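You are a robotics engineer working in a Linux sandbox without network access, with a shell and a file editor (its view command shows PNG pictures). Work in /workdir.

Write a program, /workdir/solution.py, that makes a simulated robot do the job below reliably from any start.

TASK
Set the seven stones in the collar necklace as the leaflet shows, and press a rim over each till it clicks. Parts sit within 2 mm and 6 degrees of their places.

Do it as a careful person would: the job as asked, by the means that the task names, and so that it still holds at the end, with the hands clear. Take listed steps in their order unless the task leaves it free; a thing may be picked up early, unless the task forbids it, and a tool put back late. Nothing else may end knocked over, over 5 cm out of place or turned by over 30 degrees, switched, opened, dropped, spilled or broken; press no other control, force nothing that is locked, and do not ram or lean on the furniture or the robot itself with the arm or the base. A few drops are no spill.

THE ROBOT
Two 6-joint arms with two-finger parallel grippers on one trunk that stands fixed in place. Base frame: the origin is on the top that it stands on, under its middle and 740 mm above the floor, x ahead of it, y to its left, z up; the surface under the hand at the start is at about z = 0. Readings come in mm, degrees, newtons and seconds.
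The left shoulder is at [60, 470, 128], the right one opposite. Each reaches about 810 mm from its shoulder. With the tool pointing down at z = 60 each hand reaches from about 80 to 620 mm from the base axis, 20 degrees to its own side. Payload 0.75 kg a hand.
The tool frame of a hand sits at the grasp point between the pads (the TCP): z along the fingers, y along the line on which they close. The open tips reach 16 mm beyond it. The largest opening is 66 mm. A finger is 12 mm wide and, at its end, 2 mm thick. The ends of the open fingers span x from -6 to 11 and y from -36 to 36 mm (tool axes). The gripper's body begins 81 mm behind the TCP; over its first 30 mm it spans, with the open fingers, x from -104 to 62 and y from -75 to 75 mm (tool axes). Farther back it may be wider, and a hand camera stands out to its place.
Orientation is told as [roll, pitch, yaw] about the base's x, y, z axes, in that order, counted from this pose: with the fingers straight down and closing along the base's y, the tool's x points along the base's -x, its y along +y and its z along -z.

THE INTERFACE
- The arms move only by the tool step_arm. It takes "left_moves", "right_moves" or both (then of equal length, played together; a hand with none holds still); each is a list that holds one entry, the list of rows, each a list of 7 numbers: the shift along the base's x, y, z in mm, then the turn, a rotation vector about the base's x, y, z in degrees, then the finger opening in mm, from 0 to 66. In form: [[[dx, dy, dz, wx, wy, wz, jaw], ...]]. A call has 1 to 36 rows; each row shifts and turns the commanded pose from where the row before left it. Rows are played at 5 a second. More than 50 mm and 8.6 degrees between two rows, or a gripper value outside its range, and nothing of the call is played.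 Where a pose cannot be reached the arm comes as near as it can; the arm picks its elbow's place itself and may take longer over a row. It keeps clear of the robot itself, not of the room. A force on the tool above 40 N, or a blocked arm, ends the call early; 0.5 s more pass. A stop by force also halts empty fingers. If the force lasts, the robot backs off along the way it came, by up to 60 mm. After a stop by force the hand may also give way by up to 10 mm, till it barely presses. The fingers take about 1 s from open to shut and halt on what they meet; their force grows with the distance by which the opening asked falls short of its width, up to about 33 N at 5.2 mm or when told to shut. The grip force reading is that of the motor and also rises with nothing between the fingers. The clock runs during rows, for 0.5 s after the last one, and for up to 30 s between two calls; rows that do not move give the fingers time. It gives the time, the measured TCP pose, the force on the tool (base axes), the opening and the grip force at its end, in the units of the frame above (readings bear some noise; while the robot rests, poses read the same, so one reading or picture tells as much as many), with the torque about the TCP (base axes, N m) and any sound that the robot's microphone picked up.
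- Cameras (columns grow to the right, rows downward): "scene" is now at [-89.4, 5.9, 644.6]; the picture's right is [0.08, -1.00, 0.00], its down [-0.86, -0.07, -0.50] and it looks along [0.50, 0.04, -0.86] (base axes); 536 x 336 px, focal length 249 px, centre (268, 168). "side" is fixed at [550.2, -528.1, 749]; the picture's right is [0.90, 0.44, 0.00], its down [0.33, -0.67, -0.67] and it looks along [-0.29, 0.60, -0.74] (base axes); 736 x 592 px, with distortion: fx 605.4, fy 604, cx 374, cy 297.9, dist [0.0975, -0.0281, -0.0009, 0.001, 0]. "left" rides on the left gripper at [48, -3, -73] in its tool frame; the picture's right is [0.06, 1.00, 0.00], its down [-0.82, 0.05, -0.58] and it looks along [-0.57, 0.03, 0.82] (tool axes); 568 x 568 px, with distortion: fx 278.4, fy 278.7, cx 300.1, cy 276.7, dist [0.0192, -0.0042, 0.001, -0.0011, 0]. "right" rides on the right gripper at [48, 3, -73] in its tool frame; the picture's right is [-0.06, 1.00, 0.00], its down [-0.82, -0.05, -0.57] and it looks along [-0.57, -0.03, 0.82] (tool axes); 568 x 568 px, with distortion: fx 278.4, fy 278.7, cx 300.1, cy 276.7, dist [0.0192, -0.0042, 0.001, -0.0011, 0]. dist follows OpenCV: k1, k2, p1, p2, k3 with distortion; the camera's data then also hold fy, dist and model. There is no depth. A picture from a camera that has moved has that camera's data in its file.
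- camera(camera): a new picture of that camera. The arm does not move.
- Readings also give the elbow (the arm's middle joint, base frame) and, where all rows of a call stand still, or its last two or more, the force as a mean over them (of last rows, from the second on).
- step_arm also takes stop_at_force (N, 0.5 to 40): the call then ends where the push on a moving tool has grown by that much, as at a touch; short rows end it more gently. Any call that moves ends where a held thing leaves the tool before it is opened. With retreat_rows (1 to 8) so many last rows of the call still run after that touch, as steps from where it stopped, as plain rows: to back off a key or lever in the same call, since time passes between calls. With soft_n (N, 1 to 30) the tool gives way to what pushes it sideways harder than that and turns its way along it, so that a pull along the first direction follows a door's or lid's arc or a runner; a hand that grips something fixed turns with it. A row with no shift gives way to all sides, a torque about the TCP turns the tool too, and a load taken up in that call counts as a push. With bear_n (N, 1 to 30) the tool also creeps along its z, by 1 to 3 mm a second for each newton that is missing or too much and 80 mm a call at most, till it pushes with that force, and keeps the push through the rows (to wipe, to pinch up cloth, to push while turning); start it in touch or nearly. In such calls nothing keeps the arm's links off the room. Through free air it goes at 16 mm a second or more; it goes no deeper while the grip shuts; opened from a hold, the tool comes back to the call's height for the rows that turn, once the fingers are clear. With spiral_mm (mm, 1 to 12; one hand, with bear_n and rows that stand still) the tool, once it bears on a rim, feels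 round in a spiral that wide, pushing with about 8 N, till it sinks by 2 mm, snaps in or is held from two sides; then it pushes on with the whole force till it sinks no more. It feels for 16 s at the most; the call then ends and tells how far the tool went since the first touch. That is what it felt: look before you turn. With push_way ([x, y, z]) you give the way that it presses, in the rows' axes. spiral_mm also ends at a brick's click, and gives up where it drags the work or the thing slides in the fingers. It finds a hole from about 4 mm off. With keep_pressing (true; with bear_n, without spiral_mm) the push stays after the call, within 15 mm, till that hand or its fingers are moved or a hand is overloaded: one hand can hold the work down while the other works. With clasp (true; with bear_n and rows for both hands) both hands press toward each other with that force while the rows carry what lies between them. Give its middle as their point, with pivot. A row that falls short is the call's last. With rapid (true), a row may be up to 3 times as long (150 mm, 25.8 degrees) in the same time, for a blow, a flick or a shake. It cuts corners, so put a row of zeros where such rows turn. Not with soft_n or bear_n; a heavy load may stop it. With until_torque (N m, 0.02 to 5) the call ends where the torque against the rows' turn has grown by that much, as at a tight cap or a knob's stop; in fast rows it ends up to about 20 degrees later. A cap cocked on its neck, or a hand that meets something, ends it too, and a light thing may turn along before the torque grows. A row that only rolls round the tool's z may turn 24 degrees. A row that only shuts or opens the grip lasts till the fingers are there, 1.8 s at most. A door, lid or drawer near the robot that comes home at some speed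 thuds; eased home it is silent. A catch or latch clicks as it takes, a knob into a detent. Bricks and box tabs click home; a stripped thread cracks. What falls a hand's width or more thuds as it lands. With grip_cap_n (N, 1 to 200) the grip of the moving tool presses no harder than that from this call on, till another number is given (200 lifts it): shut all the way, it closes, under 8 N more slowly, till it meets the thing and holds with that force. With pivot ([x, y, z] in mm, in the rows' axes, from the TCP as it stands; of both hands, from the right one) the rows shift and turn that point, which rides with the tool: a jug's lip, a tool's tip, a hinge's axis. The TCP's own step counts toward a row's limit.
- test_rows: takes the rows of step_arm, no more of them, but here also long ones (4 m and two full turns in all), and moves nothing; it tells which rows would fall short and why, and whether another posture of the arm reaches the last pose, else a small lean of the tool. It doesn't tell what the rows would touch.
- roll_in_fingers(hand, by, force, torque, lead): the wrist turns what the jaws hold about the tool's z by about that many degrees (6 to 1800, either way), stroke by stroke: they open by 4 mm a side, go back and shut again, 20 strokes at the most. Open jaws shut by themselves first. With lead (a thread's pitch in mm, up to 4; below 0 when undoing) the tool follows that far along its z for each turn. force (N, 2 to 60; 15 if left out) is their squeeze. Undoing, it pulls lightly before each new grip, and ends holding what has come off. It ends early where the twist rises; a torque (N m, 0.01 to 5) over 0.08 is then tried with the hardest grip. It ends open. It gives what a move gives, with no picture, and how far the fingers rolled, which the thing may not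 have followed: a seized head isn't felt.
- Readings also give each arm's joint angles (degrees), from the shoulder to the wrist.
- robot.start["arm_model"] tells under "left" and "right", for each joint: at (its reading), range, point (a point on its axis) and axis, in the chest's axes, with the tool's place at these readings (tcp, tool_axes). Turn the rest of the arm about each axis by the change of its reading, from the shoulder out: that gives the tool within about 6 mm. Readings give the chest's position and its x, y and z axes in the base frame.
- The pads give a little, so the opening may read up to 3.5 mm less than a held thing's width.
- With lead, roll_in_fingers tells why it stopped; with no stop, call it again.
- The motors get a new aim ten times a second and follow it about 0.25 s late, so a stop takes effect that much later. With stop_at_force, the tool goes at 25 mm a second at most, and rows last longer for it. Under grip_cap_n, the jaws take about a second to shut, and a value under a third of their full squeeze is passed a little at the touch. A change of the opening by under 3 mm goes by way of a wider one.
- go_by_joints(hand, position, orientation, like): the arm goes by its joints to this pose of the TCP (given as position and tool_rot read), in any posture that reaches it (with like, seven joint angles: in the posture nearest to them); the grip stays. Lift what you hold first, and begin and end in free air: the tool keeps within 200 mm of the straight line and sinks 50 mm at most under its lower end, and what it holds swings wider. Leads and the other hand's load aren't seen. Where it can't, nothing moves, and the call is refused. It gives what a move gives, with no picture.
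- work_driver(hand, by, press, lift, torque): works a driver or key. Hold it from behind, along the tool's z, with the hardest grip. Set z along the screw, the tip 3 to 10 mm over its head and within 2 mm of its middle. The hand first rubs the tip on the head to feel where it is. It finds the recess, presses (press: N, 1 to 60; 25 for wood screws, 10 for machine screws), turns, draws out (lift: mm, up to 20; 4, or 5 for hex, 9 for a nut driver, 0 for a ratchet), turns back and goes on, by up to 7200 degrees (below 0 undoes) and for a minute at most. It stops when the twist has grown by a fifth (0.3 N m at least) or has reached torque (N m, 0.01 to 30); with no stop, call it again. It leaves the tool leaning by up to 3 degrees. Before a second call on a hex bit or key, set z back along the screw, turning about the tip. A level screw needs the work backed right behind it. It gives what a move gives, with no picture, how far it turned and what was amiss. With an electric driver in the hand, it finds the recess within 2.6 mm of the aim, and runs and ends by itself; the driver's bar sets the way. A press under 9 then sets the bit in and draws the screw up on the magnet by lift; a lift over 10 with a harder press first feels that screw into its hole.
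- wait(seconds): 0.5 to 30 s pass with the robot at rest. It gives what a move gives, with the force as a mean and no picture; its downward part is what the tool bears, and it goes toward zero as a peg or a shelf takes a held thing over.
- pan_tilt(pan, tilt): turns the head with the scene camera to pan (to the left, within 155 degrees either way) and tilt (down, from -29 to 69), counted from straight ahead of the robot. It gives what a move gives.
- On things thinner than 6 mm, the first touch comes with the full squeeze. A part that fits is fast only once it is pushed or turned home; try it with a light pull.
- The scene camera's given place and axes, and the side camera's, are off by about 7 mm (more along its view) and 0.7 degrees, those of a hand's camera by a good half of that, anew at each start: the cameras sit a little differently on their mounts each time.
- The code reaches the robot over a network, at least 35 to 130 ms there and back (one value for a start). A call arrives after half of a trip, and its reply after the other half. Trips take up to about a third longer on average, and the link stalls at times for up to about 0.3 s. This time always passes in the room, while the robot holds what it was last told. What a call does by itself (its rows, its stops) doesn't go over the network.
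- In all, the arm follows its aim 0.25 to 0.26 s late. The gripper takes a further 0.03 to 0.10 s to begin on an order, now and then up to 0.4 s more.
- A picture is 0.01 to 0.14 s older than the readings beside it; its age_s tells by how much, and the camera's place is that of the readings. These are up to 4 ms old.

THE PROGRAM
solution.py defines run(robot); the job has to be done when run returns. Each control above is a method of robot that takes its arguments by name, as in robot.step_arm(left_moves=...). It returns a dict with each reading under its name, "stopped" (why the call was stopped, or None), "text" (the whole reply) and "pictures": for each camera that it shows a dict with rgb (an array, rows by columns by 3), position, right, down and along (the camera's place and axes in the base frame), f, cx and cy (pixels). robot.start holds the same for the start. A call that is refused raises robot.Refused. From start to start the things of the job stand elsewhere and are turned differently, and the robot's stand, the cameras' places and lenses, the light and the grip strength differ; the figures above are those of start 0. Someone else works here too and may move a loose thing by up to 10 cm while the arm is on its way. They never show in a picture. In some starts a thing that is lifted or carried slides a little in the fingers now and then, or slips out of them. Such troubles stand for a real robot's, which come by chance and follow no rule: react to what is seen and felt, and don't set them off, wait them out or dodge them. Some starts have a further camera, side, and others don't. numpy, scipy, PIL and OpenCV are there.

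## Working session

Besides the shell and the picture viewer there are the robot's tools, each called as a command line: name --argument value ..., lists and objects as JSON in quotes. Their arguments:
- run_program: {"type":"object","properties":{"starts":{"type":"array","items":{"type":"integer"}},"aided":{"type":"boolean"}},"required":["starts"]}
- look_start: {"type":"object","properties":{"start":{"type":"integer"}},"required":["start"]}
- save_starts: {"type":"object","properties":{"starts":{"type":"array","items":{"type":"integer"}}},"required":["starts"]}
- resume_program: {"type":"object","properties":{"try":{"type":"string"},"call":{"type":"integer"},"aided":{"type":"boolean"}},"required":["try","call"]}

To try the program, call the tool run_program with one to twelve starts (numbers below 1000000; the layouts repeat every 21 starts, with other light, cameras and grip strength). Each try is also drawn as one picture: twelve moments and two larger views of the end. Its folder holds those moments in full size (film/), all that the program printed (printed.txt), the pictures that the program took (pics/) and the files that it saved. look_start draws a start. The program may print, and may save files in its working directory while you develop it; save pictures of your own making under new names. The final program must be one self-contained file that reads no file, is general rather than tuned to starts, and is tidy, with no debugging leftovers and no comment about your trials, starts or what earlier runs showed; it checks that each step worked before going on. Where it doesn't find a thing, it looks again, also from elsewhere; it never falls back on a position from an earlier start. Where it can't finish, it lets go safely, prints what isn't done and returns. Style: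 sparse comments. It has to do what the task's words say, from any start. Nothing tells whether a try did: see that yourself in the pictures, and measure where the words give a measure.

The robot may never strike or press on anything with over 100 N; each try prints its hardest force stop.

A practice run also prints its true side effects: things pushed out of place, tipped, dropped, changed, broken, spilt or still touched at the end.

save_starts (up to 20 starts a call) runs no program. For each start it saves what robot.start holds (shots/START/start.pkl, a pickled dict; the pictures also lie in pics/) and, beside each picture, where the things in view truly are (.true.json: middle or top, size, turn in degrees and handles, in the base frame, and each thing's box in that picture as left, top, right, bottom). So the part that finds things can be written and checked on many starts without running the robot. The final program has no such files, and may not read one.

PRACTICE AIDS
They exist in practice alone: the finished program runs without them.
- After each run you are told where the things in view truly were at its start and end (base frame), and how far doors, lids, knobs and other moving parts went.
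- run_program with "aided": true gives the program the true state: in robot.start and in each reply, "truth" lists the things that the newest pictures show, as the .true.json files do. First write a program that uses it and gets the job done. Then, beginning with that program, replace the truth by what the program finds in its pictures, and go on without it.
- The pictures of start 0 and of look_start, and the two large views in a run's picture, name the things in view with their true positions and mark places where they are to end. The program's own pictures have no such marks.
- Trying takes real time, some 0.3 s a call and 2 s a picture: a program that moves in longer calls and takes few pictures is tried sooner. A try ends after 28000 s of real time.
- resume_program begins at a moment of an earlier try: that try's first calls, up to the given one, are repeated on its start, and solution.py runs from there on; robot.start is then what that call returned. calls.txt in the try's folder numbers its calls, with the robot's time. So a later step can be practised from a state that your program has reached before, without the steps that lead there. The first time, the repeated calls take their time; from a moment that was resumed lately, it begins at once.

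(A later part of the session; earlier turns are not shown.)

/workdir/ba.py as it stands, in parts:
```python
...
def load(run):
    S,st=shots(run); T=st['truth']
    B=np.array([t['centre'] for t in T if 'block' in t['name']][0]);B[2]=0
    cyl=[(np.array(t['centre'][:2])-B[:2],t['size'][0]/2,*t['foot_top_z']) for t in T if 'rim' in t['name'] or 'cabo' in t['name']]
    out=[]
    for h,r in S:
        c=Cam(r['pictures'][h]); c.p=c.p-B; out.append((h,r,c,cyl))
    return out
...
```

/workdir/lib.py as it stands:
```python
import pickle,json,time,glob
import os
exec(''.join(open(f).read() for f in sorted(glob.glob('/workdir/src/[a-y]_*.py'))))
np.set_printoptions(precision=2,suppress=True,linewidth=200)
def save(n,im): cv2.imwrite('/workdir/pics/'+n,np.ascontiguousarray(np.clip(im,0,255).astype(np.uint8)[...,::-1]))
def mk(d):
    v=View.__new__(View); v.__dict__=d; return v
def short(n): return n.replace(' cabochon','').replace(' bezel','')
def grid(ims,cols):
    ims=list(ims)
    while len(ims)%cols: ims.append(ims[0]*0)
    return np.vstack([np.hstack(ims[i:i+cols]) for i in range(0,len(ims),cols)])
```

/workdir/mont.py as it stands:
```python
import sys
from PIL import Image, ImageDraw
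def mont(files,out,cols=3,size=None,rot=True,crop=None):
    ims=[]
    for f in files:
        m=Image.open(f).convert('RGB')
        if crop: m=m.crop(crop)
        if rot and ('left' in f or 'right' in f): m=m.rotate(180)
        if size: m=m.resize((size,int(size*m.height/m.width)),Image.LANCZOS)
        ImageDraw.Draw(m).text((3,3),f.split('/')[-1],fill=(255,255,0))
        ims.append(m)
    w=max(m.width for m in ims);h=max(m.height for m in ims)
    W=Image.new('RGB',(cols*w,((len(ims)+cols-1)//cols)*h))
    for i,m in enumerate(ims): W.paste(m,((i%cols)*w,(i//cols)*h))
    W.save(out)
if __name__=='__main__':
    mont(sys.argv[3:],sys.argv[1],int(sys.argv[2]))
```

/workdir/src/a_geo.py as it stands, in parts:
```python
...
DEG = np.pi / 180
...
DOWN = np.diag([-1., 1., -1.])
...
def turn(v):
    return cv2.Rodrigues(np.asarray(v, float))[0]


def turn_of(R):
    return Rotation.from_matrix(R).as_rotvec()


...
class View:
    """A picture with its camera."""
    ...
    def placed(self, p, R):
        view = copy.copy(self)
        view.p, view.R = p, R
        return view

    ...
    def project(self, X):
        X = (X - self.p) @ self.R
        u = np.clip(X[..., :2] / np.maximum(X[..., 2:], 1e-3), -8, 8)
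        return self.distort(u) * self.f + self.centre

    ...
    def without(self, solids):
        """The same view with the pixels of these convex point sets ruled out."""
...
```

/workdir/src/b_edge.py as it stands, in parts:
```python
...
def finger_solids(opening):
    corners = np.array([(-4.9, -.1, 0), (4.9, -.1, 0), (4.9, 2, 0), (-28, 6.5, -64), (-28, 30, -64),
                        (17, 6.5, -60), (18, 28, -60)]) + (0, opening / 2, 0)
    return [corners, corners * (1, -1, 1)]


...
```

```bash
cd /workdir && cat runs/007_start0/printed.txt | cut -c1-190 | head -90; python mont.py pics/m.png 4 runs/007_start0/pics/0{22,26,36,38,40,42,54,58,66,86,96,100}_left.png 2>&1 | tail -1; ls runs/007_start0/pics | grep png | tr '\n' ' '
```

```text
3 t=10  tips [-49.23  42.35 163.36] tilt [-0.4 -1.4] corr [ 1.21  1.38 -0.45] rd [-0.09  0.09  0.01] 709 0.84 open 66.0 F [-4.2, 13.4, -8.8]
5 t=14  tips [-45.31  10.17  93.59] tilt [-0.01 -0.11] corr [ 0.06 -0.38  0.07] rd [ 0.13  0.51 -0.14] 590 0.90 open 66.0 F [2.4, -4.9, 1.1]
fingers True [0.33 1.63 1.09]
10 t=18  tips [-44.95   8.72  94.58] tilt [-0.   -0.08] corr [-0.12 -0.08  0.27] rd [ 0.   0.1 -0. ] 606 0.91 open 22.1 F [3.3, -8.5, 2.4]
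12 t=23 carnelian tips [ 53.11 144.9   61.67] tilt [-1.69 -0.28] corr [-1.38  0.03 -0.25] rd [-0.26  0.91  0.04] 285 0.62 open 37.0 F [4.0, -5.4, 1.3]
14 t=26 carnelian tips [ 54.52 145.97  31.92] tilt [-1.22 -0.75] corr [ 0.17  0.06 -0.07] rd [-0.87  0.92  0.22] 229 0.55 open 37.0 F [2.8, -2.5, -1.3]
      err [-0.48  1.97 -0.08] band [ 0.55 -0.81  0.09 -1.14 -0.95  1.14] [0.1  1.   0.39 0.15 0.13 0.13]
16 t=28 carnelian tips [ 54.11 144.58  32.  ] tilt [-0.09 -0.07] corr [-0.32 -0.21  0.11] rd [-0.35  0.66  0.03] 222 0.51 open 37.0 F [2.1, -2.4, -1.5]
      err [-0.89  0.58  0.  ] band [ 0.59 -0.75 -0.01 -1.24 -0.83  1.12] [0.1  1.   0.46 0.15 0.13 0.13]
18 t=31 carnelian tips [ 53.39 145.34  16.89] tilt [-0.19  0.12] corr [ 0.08 -0.3  -0.29] rd [-0.52  1.02 -0.14] 207 0.38 open 37.0 F [-3.1, 3.2, -2.1]
      err [-1.61  1.34 -0.61] band [ 0.59 -0.66 -0.15 -1.22 -0.8   1.12] [0.1  1.   0.41 0.15 0.13 0.13]
20 t=33 carnelian tips [ 54.14 145.44  17.04] tilt [-0.    0.18] corr [-0.03  0.2  -0.02] rd [-0.52  0.79  0.13] 203 0.36 open 37.0 F [0.8, 0.5, -1.4]
      err [-0.86  1.44 -0.46] band [ 0.54 -0.66 -0.21 -1.13 -0.76  1.13] [0.11 1.   0.44 0.15 0.15 0.13]
22 t=35 carnelian tips [ 53.66 144.54  17.29] tilt [-0.12  0.  ] corr [-0.25 -0.01  0.08] rd [-0.38  0.75  0.07] 205 0.38 open 37.0 F [2.2, -3.3, 0.2]
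      err [-1.34  0.54 -0.21] band [ 0.53 -0.66 -0.23 -1.2  -0.75  1.1 ] [0.11 1.   0.45 0.11 0.15 0.13]
LOST carnelian gripped
26 t=41 carnelian held tips [ 56.13 144.33  61.79] tilt [ 0.09 -0.05] corr [0.34 0.27 0.2 ] rd [-0.09  0.64 -0.11] 186 0.54 open 23.4 F [8.2, -10.1, 1.9]
28 t=45 carnelian held tips [-66.29  34.69  52.33] tilt [-0.11  0.09] corr [ 0.85 -2.27  0.25] rd [-0.24  1.25  0.32] 183 0.60 open 23.4 F [0.6, 0.7, -0.5]
30 t=48 carnelian held tips [-65.82  38.96  42.65] tilt [-0.1  0.3] corr [ 0.14 -0.07 -0.02] rd [-0.7   1.14  0.27] 176 0.60 open 23.4 F [-1.3, 5.4, -3.5]
      err [ 0.12  2.61 -1.15] band [ 0.49 -0.83 -0.18 -1.14 -0.7   0.94] [0.1  0.99 0.45 0.11 0.15 0.13]
32 t=50 carnelian held tips [-66.55  36.92  44.89] tilt [-0.16  0.24] corr [-0.23  0.29  0.33] rd [-0.45  0.99 -0.34] 171 0.58 open 23.4 F [2.5, -5.4, 1.0]
      err [-0.61  0.57  1.09] band [ 0.49 -0.89  0.05 -1.14 -0.91  0.97] [0.1  0.99 0.37 0.11 0.09 0.14]
34 t=52 carnelian held tips [-66.03  36.66  43.49] tilt [-0.01  0.04] corr [-0.06 -0.11 -0.16] rd [-0.21  0.68 -0.25] 171 0.57 open 23.4 F [3.5, -10.1, 1.4]
      err [-0.09  0.32 -0.31] band [ 0.49 -0.89  0.11 -1.09 -0.95  0.79] [0.1  0.99 0.39 0.1  0.1  0.12]
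36 t=54 carnelian held tips [-66.37  37.25  40.88] tilt [ 0.02 -0.05] corr [-0.09  0.09 -0.04] rd [-0.22  0.88 -0.09] 173 0.60 open 23.4 F [1.8, -3.8, 0.9]
      err [-0.43  0.91  0.58] band [ 0.49 -0.84  0.09 -1.09 -0.95  0.72] [0.1  0.99 0.38 0.1  0.1  0.14]
[(array([ 55., 268.,  16.]), 0), (array([-67.,  36.,  39.]), 0)] [-65.94  36.35  37.8 ]
38 t=56 carnelian set tips [-66.76  37.12  40.89] tilt [ 0.05 -0.1 ] corr [ 0.01 -0.06 -0.07] rd [-0.23  0.91 -0.  ] 222 0.67 open 31.0 F [0.2, 1.3, -0.6]
40 t=59 carnelian set tips [-66.82  37.87  59.45] tilt [-0.17  0.46] corr [-0.01 -0.03  0.12] rd [ 0.14  0.92 -0.04] 238 0.72 open 31.0 F [2.2, -7.9, -0.9]
[(array([ 55., 268.,  16.]), 0), (array([-66.,  37.,  38.]), 0)] [-65.94  36.35  37.8 ]
42 t=63 moonstone tips [-34.76 137.92  64.08] tilt [ 0.22 -0.54] corr [0.14 0.21 0.02] rd [-0.71  0.69  0.29] 525 0.69 open 31.9 F [-2.4, 4.1, -3.1]
44 t=66 moonstone tips [-35.61 137.33  32.6 ] tilt [-0.09 -0.03] corr [-0.19 -0.07  0.26] rd [-0.59  0.91  0.09] 460 0.60 open 31.9 F [3.5, -5.9, -0.3]
      err [-0.61  0.33  0.6 ] band [ 0.58 -0.52 -0.11 -1.27 -0.71  1.47] [0.1  1.1  0.39 0.1  0.1  0.14]
46 t=68 moonstone tips [-35.09 136.34  32.53] tilt [ 0.04 -0.29] corr [-0.29  0.09 -0.2 ] rd [-0.32  0.6  -0.  ] 430 0.57 open 31.9 F [0.4, -1.2, -1.6]
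      err [-0.09 -0.66  0.53] band [ 0.58 -0.49 -0.08 -1.31 -0.59  1.44] [0.1  1.1  0.39 0.1  0.1  0.14]
48 t=71 moonstone tips [-36.31 139.49  17.58] tilt [-0.2   0.31] corr [0.01 0.17 0.11] rd [-0.46  0.64  0.04] 404 0.51 open 31.9 F [-1.8, 5.1, -2.9]
      err [-1.31  2.49  0.08] band [ 0.58 -0.4  -0.23 -1.28 -0.68  1.38] [0.1  1.1  0.38 0.1  0.1  0.14]
50 t=73 moonstone tips [-35.41 137.19  16.8 ] tilt [-0.17  0.22] corr [-0.04 -0.18  0.06] rd [-0.35  0.76 -0.11] 383 0.50 open 31.9 F [-0.7, -0.6, -2.9]
      err [-0.41  0.19 -0.7 ] band [ 0.57 -0.5  -0.13 -1.29 -0.77  1.36] [0.1  1.1  0.36 0.1  0.1  0.14]
52 t=75 moonstone tips [-35.34 137.17  18.77] tilt [ 0.04 -0.25] corr [-0.    0.16  0.09] rd [-0.35  0.77 -0.15] 412 0.53 open 31.9 F [0.1, -1.8, -1.1]
      err [-0.34  0.17  1.27] band [ 0.57 -0.42 -0.13 -1.31 -0.73  1.34] [0.1  1.04 0.36 0.1  0.1  0.14]
54 t=77 moonstone gripped tips [-35.27 136.85  19.04] tilt [ 0.08 -0.28] corr [-0.06  0.03 -0.06] rd [-0.36  0.75 -0.03] 327 0.46 open 18.4 F [-3.3, 5.1, -0.5]
56 t=80 moonstone held tips [-34.41 136.96  60.53] tilt [0.2 0.2] corr [ 0.12 -0.19 -0.  ] rd [-0.34  0.87 -0.01] 437 0.68 open 18.4 F [3.7, -6.8, 0.4]
58 t=84 moonstone held tips [-49.62  64.27  52.28] tilt [-0.21  0.84] corr [ 0.01 -0.3   0.2 ] rd [-0.4   1.29  0.01] 139 0.51 open 18.4 F [1.3, -3.9, 0.9]
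60 t=86 moonstone held tips [-49.07  62.3   43.25] tilt [-0.2  0.2] corr [-0.11  0.2  -0.08] rd [-0.42  1.03  0.16] 148 0.56 open 18.4 F [3.6, -10.7, 3.6]
      err [-1.88 -0.08 -0.55] band [ 0.39 -1.13  0.73 -0.96 -1.87  0.56] [0.1  1.05 0.36 0.1  0.1  0.14]
62 t=89 moonstone held tips [-48.3   63.23  43.03] tilt [-0.01 -0.03] corr [-0.08 -0.2  -0.  ] rd [ 0.07  1.58 -0.17] 138 0.52 open 18.4 F [-0.9, 2.8, -3.7]
      err [-1.1   0.85 -0.77] band [ 0.28 -1.14  0.69 -0.91 -1.79  0.48] [0.1  1.05 0.36 0.09 0.1  0.14]
64 t=91 moonstone held tips [-46.71  63.68  43.21] tilt [-0.1  -0.06] corr [ 0.07  0.13 -0.13] rd [-0.21  1.1   0.26] 132 0.50 open 18.4 F [-2.3, 3.2, -3.2]
      err [ 0.49  1.3  -0.59] band [ 0.35 -1.15  0.65 -0.91 -1.7   0.58] [0.1  1.05 0.36 0.09 0.12 0.14]
66 t=93 moonstone held tips [-46.62  62.24  42.06] tilt [ 0.06 -0.28] corr [-0.05 -0.05  0.19] rd [-0.13  1.07 -0.13] 142 0.54 open 18.4 F [3.5, -8.9, 2.9]
      err [ 0.58 -0.14  1.76] band [ 0.36 -1.11  0.71 -0.91 -1.68  0.66] [0.11 1.05 0.36 0.09 0.12 0.16]
[(array([-35., 229.,  16.]), 0), (array([-47.,  62.,  39.]), 1)] [-47.2   62.38  37.8 ]
68 t=96 moonstone set tips [-46.53  62.57  41.9 ] tilt [ 0.14 -0.21] corr [0.02 0.   0.02] rd [-0.17  1.07 -0.2 ] 171 0.59 open 26.2 F [3.5, -8.0, 1.8]
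70 t=98 moonstone set tips [-48.33  64.43  60.39] tilt [-0.28  0.32] corr [-0.04 -0.12 -0.16] rd [-0.03  1.42  0.12] 172 0.62 open 26.2 F [-1.6, 2.3, -3.3]
[(array([-35., 229.,  16.]), 0), (array([-47.,  63.,  38.]), 0)] [-47.2   62.38  37.8 ]
72 t=102 lapis tips [-34.89 183.98  63.2 ] tilt [ 0.14 -0.8 ] corr [-0.16  0.11  0.03] rd [-0.21  0.64 -0.11] 493 0.59 open 32.2 F [2.3, -4.2, -1.8]
74 t=105 lapis tips [-36.36 184.53  33.26] tilt [-0.16 -0.07] corr [0.21 0.28 0.27] rd [-0.66  0.76  0.22] 421 0.51 open 32.2 F [-4.3, 4.9, -4.0]
      err [-1.36  1.53  1.26] band [ 0.54 -0.24 -0.17 -1.38 -0.86  1.31] [0.1  1.06 0.36 0.09 0.12 0.16]
76 t=108 lapis tips [-35.44 183.26  31.44] tilt [-0.07  0.18] corr [-0.31 -0.08  0.08] rd [-0.22  0.72 -0.35] 421 0.50 open 32.2 F [5.2, -8.2, -0.4]
      err [-0.44  0.26 -0.56] band [ 0.49 -0.32 -0.09 -1.31 -0.92  1.32] [0.1  1.06 0.35 0.09 0.12 0.16]
78 t=110 lapis tips [-35.02 184.44  17.96] tilt [-0.03 -0.06] corr [ 0.03 -0.17 -0.07] rd [-0.53  0.76  0.03] 372 0.45 open 32.2 F [-2.1, 3.1, -3.1]
      err [-0.02  1.44  0.46] band [ 0.59 -0.19 -0.2  -1.35 -0.88  1.31] [0.1  1.06 0.35 0.09 0.12 0.16]
80 t=112 lapis tips [-36.26 183.71  17.67] tilt [-0.    0.11] corr [-0.2  -0.08  0.07] rd [-0.26  0.98 -0.01] 379 0.46 open 32.2 F [-2.5, 5.8, -2.6]
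      err [-1.26  0.71  0.17] band [ 0.5  -0.16 -0.23 -1.27 -0.87  1.26] [0.09 1.06 0.35 0.08 0.12 0.16]
82 t=114 lapis tips [-35.36 184.12  17.91] tilt [-0.28 -0.03] corr [ 0.19  0.24 -0.17] rd [-0.45  0.87  0.1 ] 379 0.46 open 32.2 F [-4.1, 5.6, -3.3]
      err [-0.36  1.12  0.41] band [ 0.54 -0.15 -0.21 -1.36 -0.93  1.42] [0.08 1.06 0.35 0.06 0.13 0.15]
84 t=117 lapis gripped tips [-35.59 183.89  18.25] tilt [-0.25  0.05] corr [ 0.07 -0.04 -0.01] rd [-0.54  0.96  0.05] 338 0.42 open 18.3 F [-3.1, 4.7, -0.2]
86 t=120 lapis held tips [-35.12 182.88  61.95] tilt [ 0.08 -0.02] corr [0.05 0.2  0.11] rd [-0.68  0.58  0.07] 439 0.59 open 18.3 F [0.6, 0.1, -3.7]
88 t=125 lapis held tips [-22.52  80.42  47.  ] tilt [-0.03  1.81] corr [ 0.01 -0.35 -0.1 ] rd [-0.25  1.27  0.27] 109 0.55 open 18.3 F [-0.6, 2.8, -2.2]
90 t=127 lapis held tips [-24.47  78.59  45.26] tilt [ 0.21 -0.17] corr [-0.01 -0.27  0.09] rd [-0.05  1.34  0.02] 106 0.56 open 18.3 F [1.0, -3.7, -1.5]
      err [-2.18 -0.27  1.46] band [ 0.22 -1.36  0.9  -0.63 -2.11  0.44] [0.08 1.04 0.35 0.07 0.13 0.15]
92 t=129 lapis held tips [-22.95  80.34  45.28] tilt [0.   0.09] corr [ 0.14 -0.08  0.12] rd [-0.15  1.27  0.16] 103 0.55 open 18.3 F [1.4, -2.4, -0.7]
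      err [-0.66  1.47  1.48] band [ 0.19 -1.26  0.84 -0.62 -2.13  0.43] [0.08 1.06 0.35 0.07 0.12 0.15]
94 t=131 lapis held tips [-22.59  80.02  44.45] tilt [0.08 0.23] corr [-0.17  0.1  -0.1 ] rd [-0.03  1.13  0.22] 103 0.54 open 18.3 F [-3.6, 5.5, -3.1]
      err [-0.3   1.15  0.65] band [ 0.19 -1.24  0.86 -0.58 -2.16  0.39] [0.08 1.06 0.35 0.07 0.13 0.15]
96 t=133 lapis held tips [-22.03  79.37  41.15] tilt [0.12 0.05] corr [0.06 0.06 0.02] rd [-0.37  1.37 -0.31] 95 0.52 open 18.3 F [2.6, -4.9, 0.9]
      err [0.27 0.5  0.85] band [ 0.17 -1.25  0.97 -0.53 -2.21  0.38] [0.08 1.06 0.36 0.07 0.13 0.15]
[(array([-23.,  79.,  39.]), 1), (array([-35., 275.,  16.]), 0)] [-22.29  78.87  37.8 ]
98 t=136 lapis set tips [-21.42  79.11  40.78] tilt [ 0.22 -0.02] corr [-0.26 -0.07 -0.5 ] rd [-0.08  1.38 -0.01] 121 0.56 open 25.9 F [1.0, -0.9, 0.9]
100 t=138 lapis set tips [-22.59  79.96  62.44] tilt [-0.17  0.11] corr [ 0.1 -0.1 -0. ] rd [-0.01  1.03  0.34] 143 0.62 open 25.9 F [-2.2, 2.8, -3.8]
[(array([-22.,  79.,  38.]), 0), (array([-35., 275.,  16.]), 0)] [-22.29  78.87  37.8 ]
FileNotFoundError: [Errno 2] No such file or directory: 'runs/007_start0/pics/026_left.png'
000_left.png 000_right.png 000_scene.png 000_side.png 004_left.png 007_left.png 009_left.png 011_left.png 012_left.png 015_left.png 017_left.png 020_left.png 022_left.png 024_left.png 027_left.png 029_left.png 032_left.png 034_left.png 037_left.png 039_left.png 041_left.png 044_left.png 046_left.png 049_left.png 051_left.png 054_left.png 056_left.png 058_left.png 061_left.png 063_left.png 065_left.png 068_left.png 070_left.png 073_left.png 075_left.png 077_left.png 080_left.png 082_left.png 085_left.png 087_left.png 090_left.png 092_left.png 094_left.png 097_left.png 099_left.png 101_left.png 104_left.png 106_left.png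 109_left.png 111_left.png 113_left.png 115_left.png 118_left.png 120_left.png 
```

```bash
cd /workdir && cat > t3.py <<'E'
from lib import *
import sys
D=pickle.load(open(f'runs/{sys.argv[1]}/log.pkl','rb')); st=pickle.load(open(f'shots/{sys.argv[2]}/start.pkl','rb'))
rot=lambda r:Rotation.from_euler('xyz',r,degrees=True).as_matrix()@DOWN
h='left'; p=np.array(st[h+'_position']); R=rot(st[h+'_tool_rot']); print(st[h+'_tool_rot'])
for n,k,a,r in D['log']:
    if k=='step_arm' and h+'_moves' in a:
        for row in a[h+'_moves'][0]: p=p+row[:3]; R=turn(np.array(row[3:6])*DEG)@R
        Rm=rot(r[h+'_tool_rot']); print(n,len(a[h+'_moves'][0]),r[h+'_tool_rot'],p-r[h+'_position'],turn_of(R@Rm.T)/DEG,turn_of(Rm.T@R)/DEG)
print([r['text'] for n,k,a,r in D['log'] if k=='step_arm'][5])
E
python t3.py 007_start0 0; head -30 runs/007_start0/calls.txt
```

```text
[0.5, 0.4, 0.0]
2 20 [1.0, 0.0, 1.4] [ 0.37 -0.61  6.2 ] [-1.   -0.03  0.1 ] [ 1.   0.  -0.1]
4 14 [2.3, -0.4, 0.5] [ 1.23 -1.42  7.28] [-0.78  0.06 -0.06] [0.78 0.06 0.06]
6 5 [2.3, -0.4, 0.5] [ 1.23 -1.42  7.18] [-0.78  0.06 -0.06] [0.78 0.06 0.06]
8 5 [2.3, -0.4, 0.5] [ 1.23 -1.62  7.38] [-0.78  0.06 -0.06] [0.78 0.06 0.06]
11 24 [-1.7, 1.9, -89.8] [ 2.25 -2.    5.49] [-0.6  -1.74 -0.14] [-1.74 -0.6   0.1 ]
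13 11 [-1.2, 1.4, -89.4] [ 2.04 -3.53  5.88] [-0.64 -1.89  0.23] [-1.88 -0.66 -0.27]
15 7 [-0.1, 2.0, -89.9] [ 2.15 -3.75  6.09] [-0.52 -1.92 -0.07] [-1.92 -0.52  0.  ]
17 9 [-0.1, 2.2, -90.2] [ 3.27 -4.39  6.11] [-0.66 -1.9   0.05] [-1.9  -0.66 -0.12]
19 7 [0.1, 2.3, -90.3] [ 2.74 -4.72  6.5 ] [-0.77 -1.78  0.13] [-1.77 -0.76 -0.21]
21 7 [-0.1, 2.1, -90.0] [ 3.28 -4.21  6.54] [-0.62 -1.95 -0.06] [-1.95 -0.62 -0.01]
23 7 [0.0, 2.1, -90.0] [ 3.18 -4.21  6.34] [-0.62 -1.85 -0.06] [-1.85 -0.62 -0.01]
25 12 [0.2, 2.1, -89.9] [ 1.96 -3.06  5.74] [-0.53 -1.76  0.06] [-1.76 -0.53 -0.12]
27 19 [-0.3, 2.2, -115.0] [ 1.49 -3.25  7.17] [-1.17 -1.59  0.14] [-1.93 -0.39 -0.22]
29 8 [-0.4, 2.3, -115.0] [ 0.83 -4.85  8.36] [-1.36 -1.61  0.16] [-2.02 -0.55 -0.24]
31 7 [-0.4, 2.2, -115.0] [ 0.97 -3.52  6.78] [-1.38 -1.65  0.09] [-2.07 -0.56 -0.16]
33 7 [-0.2, 2.2, -114.6] [ 0.81 -3.67  7.22] [-1.4  -1.52 -0.27] [-1.97 -0.64  0.19]
35 7 [-0.1, 2.1, -114.9] [ 0.93 -3.86  6.31] [-1.27 -1.44 -0.17] [-1.84 -0.55  0.1 ]
37 5 [-0.1, 2.1, -115.0] [ 1.33 -3.76  6.31] [-1.28 -1.44 -0.07] [-1.84 -0.55 -0.  ]
39 10 [-0.5, 2.5, -115.0] [ 1.79 -4.13 10.01] [-1.69 -1.65  0.01] [-2.21 -0.83 -0.1 ]
41 17 [0.5, 1.6, -90.3] [ 1.82 -3.62  4.45] [-0.71 -1.63  0.11] [-1.63 -0.7  -0.16]
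43 11 [0.2, 2.1, -90.4] [ 1.66 -3.56  4.18] [-0.69 -1.66  0.29] [-1.65 -0.68 -0.35]
45 6 [0.4, 1.8, -90.0] [ 1.24 -2.38  3.53] [-0.34 -1.52  0.15] [-1.51 -0.34 -0.2 ]
47 9 [0.2, 2.4, -90.1] [ 2.37 -4.81  3.9 ] [-0.78 -1.64  0.09] [-1.64 -0.78 -0.16]
49 7 [0.2, 2.3, -90.1] [ 1.9  -3.8   4.51] [-0.84 -1.71  0.05] [-1.71 -0.84 -0.12]
51 6 [0.4, 1.9, -90.1] [ 1.95 -3.32  2.86] [-0.49 -1.55  0.04] [-1.55 -0.49 -0.1 ]
53 7 [0.5, 1.8, -90.1] [ 1.85 -3.02  2.66] [-0.39 -1.45  0.05] [-1.45 -0.39 -0.09]
55 12 [0.5, 2.4, -90.1] [ 1.3  -2.58  4.02] [-0.79 -1.54  0.27] [-1.53 -0.78 -0.34]
57 15 [-1.8, 2.2, -136.2] [ 2.27 -3.82  5.14] [-1.7  -1.6  -0.05] [-2.34 -0.02 -0.04]
59 9 [-1.4, 1.7, -136.6] [ 1.42 -3.41  5.8 ] [-1.83 -1.72 -0.26] [-2.52 -0.    0.19]
61 7 [-1.1, 1.8, -136.6] [ 2.53 -3.16  6.21] [-1.76 -1.56 -0.18] [-2.35 -0.07  0.11]
63 7 [-1.2, 1.6, -136.6] [ 1.43 -3.48  6.59] [-1.63 -1.75 -0.13] [-2.39  0.15  0.06]
65 7 [-0.9, 1.6, -136.7] [ 0.85 -2.46  4.52] [-1.43 -1.49  0.01] [-2.06  0.1  -0.07]
67 5 [-0.9, 1.7, -136.7] [ 0.75 -2.76  4.62] [-1.5  -1.42  0.01] [-2.06  0.   -0.07]
69 10 [-1.5, 1.8, -136.6] [ 2.31 -3.58  7.76] [-1.87 -1.75  0.06] [-2.56 -0.01 -0.15]
71 17 [0.3, 1.3, -90.2] [ 2.19 -2.75  2.98] [-0.59 -1.73 -0.02] [-1.73 -0.58 -0.02]
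73 11 [0.1, 2.0, -90.3] [ 3.13 -3.66  2.21] [-0.49 -1.68  0.03] [-1.68 -0.48 -0.09]
75 7 [0.2, 2.3, -90.3] [ 2.85 -3.19  2.62] [-0.67 -1.65  0.16] [-1.64 -0.67 -0.23]
77 9 [0.2, 2.0, -90.0] [ 2.43 -4.44  1.94] [-0.5  -1.62 -0.17] [-1.63 -0.5   0.11]
79 7 [0.3, 2.2, -90.4] [ 3.38 -3.91  2.  ] [-0.61 -1.5   0.1 ] [-1.5  -0.6  -0.16]
81 7 [0.0, 2.1, -90.4] [ 3.04 -4.03  1.57] [-0.53 -1.76  0.18] [-1.76 -0.51 -0.24]
83 7 [0.0, 2.2, -90.3] [ 3.24 -3.73  1.17] [-0.62 -1.76  0.08] [-1.76 -0.61 -0.14]
85 12 [0.3, 2.1, -89.8] [ 2.65 -2.81  1.21] [-0.43 -1.71 -0.07] [-1.71 -0.44  0.  ]
87 19 [-3.3, 1.7, -156.2] [ 1.64 -3.88  7.27] [-2.31 -1.75 -0.23] [-2.83  0.68  0.1 ]
89 7 [-1.3, 0.9, -156.9] [ 1.9  -3.47  6.1 ] [-1.98 -1.58 -0.04] [-2.44  0.68 -0.01]
91 7 [-1.6, 0.8, -156.5] [ 2.63 -3.8   5.31] [-2.02 -1.61 -0.02] [-2.49  0.67 -0.03]
93 7 [-1.6, 0.8, -156.5] [ 2.44 -3.54  5.43] [-2.08 -1.53 -0.03] [-2.52  0.57 -0.03]
95 8 [-1.4, 0.7, -156.5] [ 1.67 -2.79  4.65] [-1.98 -1.44 -0.02] [-2.39  0.53 -0.02]
97 5 [-1.2, 0.9, -156.5] [ 1.17 -2.59  4.85] [-1.88 -1.18 -0.02] [-2.19  0.33 -0.02]
99 10 [-1.6, 0.7, -156.4] [ 2.47 -3.17  6.02] [-2.22 -1.56 -0.05] [-2.66  0.54  0.  ]
t: 23.3
left_position: [341.7, 125.9, 76.4]
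left_tool_rot: [-1.7, 1.9, -89.8]
left_ft_force: [4.0, -5.4, 1.3]
left_moment: [0.24, 0.15, 0.01]
left_opening: 37.0
left_grip_force: 0.1
left_joint angles: [50.6, 23.1, 0.0, 87.4, 0.1, 72.1, -39.2]
left_elbow: [169.1, 336.9, 381.0]
right_position: [282.3, -315.9, 220.7]
right_tool_rot: [0.7, 0.0, 1.3]
right_ft_force: [-1.0, -0.8, 0.0]
right_moment: [0.12, -0.02, -0.01]
right_opening: 66.0
right_grip_force: 0.0
right_joint angles: [34.3, -16.9, 0.0, 109.2, 0.6, 87.4, 32.9]
right_elbow: [35.0, -486.8, 431.9]
left joints allow a turn about the tool's z of: [130.0, -210.0]
chest position: [0.2, -0.1, 128.0]
chest axes: [[1.0, 0.0, 0.0], [0.0, 1.0, 0.0], [0.0, 0.0, 1.0]]
head pan, tilt: [4.8, 59.9]
1 5.2 s step_arm
2 9.8 s step_arm
3 9.8 s camera
4 13.6 s step_arm
5 13.7 s camera
6 15.6 s step_arm
7 15.6 s camera
8 17.6 s step_arm
9 17.7 s camera
10 17.8 s camera
11 23.3 s step_arm
12 23.4 s camera
13 26.2 s step_arm
14 26.3 s camera
15 28.3 s step_arm
16 28.4 s camera
17 30.9 s step_arm
18 30.9 s camera
19 33.0 s step_arm
20 33.0 s camera
21 35.1 s step_arm
22 35.2 s camera
23 37.6 s step_arm
24 37.7 s camera
25 40.7 s step_arm
26 40.8 s camera
27 45.3 s step_arm
28 45.3 s camera
29 47.5 s step_arm
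30 47.6 s camera
```

```bash
cd /workdir && cat >> lib.py <<'E'
def loadrun(run):
    D=pickle.load(open(f'/workdir/runs/{run}/log.pkl','rb'))
    files=sorted((f for f in glob.glob(f'/workdir/runs/{run}/pics/*.png') if not os.path.basename(f).startswith('000')),key=lambda f:int(os.path.basename(f).split('_')[0]))
    cams=[(n,r) for n,k,a,r in D['log'] if r.get('pictures')]
    assert len(files)==len(cams),(len(files),len(cams))
    D['file']={n:f for (n,r),f in zip(cams,files)}; D['reply']={n:r for n,k,a,r in D['log']}
    return D
def viewof(D,rec):
    n,h,tag,p,R,gain,tips,tool,opening=rec[:9]
    pic=dict(D['reply'][n]['pictures'][h]); pic['rgb']=cv2.imread(D['file'][n])[...,::-1]
    v=View(pic); v.rgb*=gain
    v=v.placed(p,R)
    return v.without(s@tool.T+tips for s in finger_solids(opening)) if h!='scene' else v
def zoom(v,X,half=70,s=3,pts=(),text='',gamma=.8):
    c=np.round(v.project(np.array(X,float))).astype(int)
    im=np.pad(v.rgb,((400,400),(400,400),(0,0)))[c[1]+400-half:c[1]+400+half,c[0]+400-half:c[0]+400+half]
    im=cv2.resize(255*(np.clip(im,0,255)/255)**gamma,None,fx=s,fy=s,interpolation=cv2.INTER_CUBIC)
    im=np.ascontiguousarray(np.clip(im,0,255).astype(np.uint8))
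    for uv,col in pts:
        for u in uv: cv2.circle(im,tuple(np.int32((u-c+half+.5)*s*8-4)),9,col,-1,cv2.LINE_AA,3)
    im=np.ascontiguousarray(im[::-1,::-1]); cv2.putText(im,text,(3,14),0,.45,(255,255,0),1,cv2.LINE_AA); return im
E
cat > t4.py <<'E'
from lib import *
D=loadrun('007_start0'); ims=[]
for rec in D['views']:
    if rec[0] in (16,22,26,30,36,38,40,52,54,56,64,66,68,70,82,84,86,94,96,100):
        v=viewof(D,rec); ims.append(zoom(v,rec[6],75,2.5,text=f'{rec[0]} {rec[2]}'))
save('a.png',grid(ims,5))
E
python t4.py
```

```text
(no output)
```

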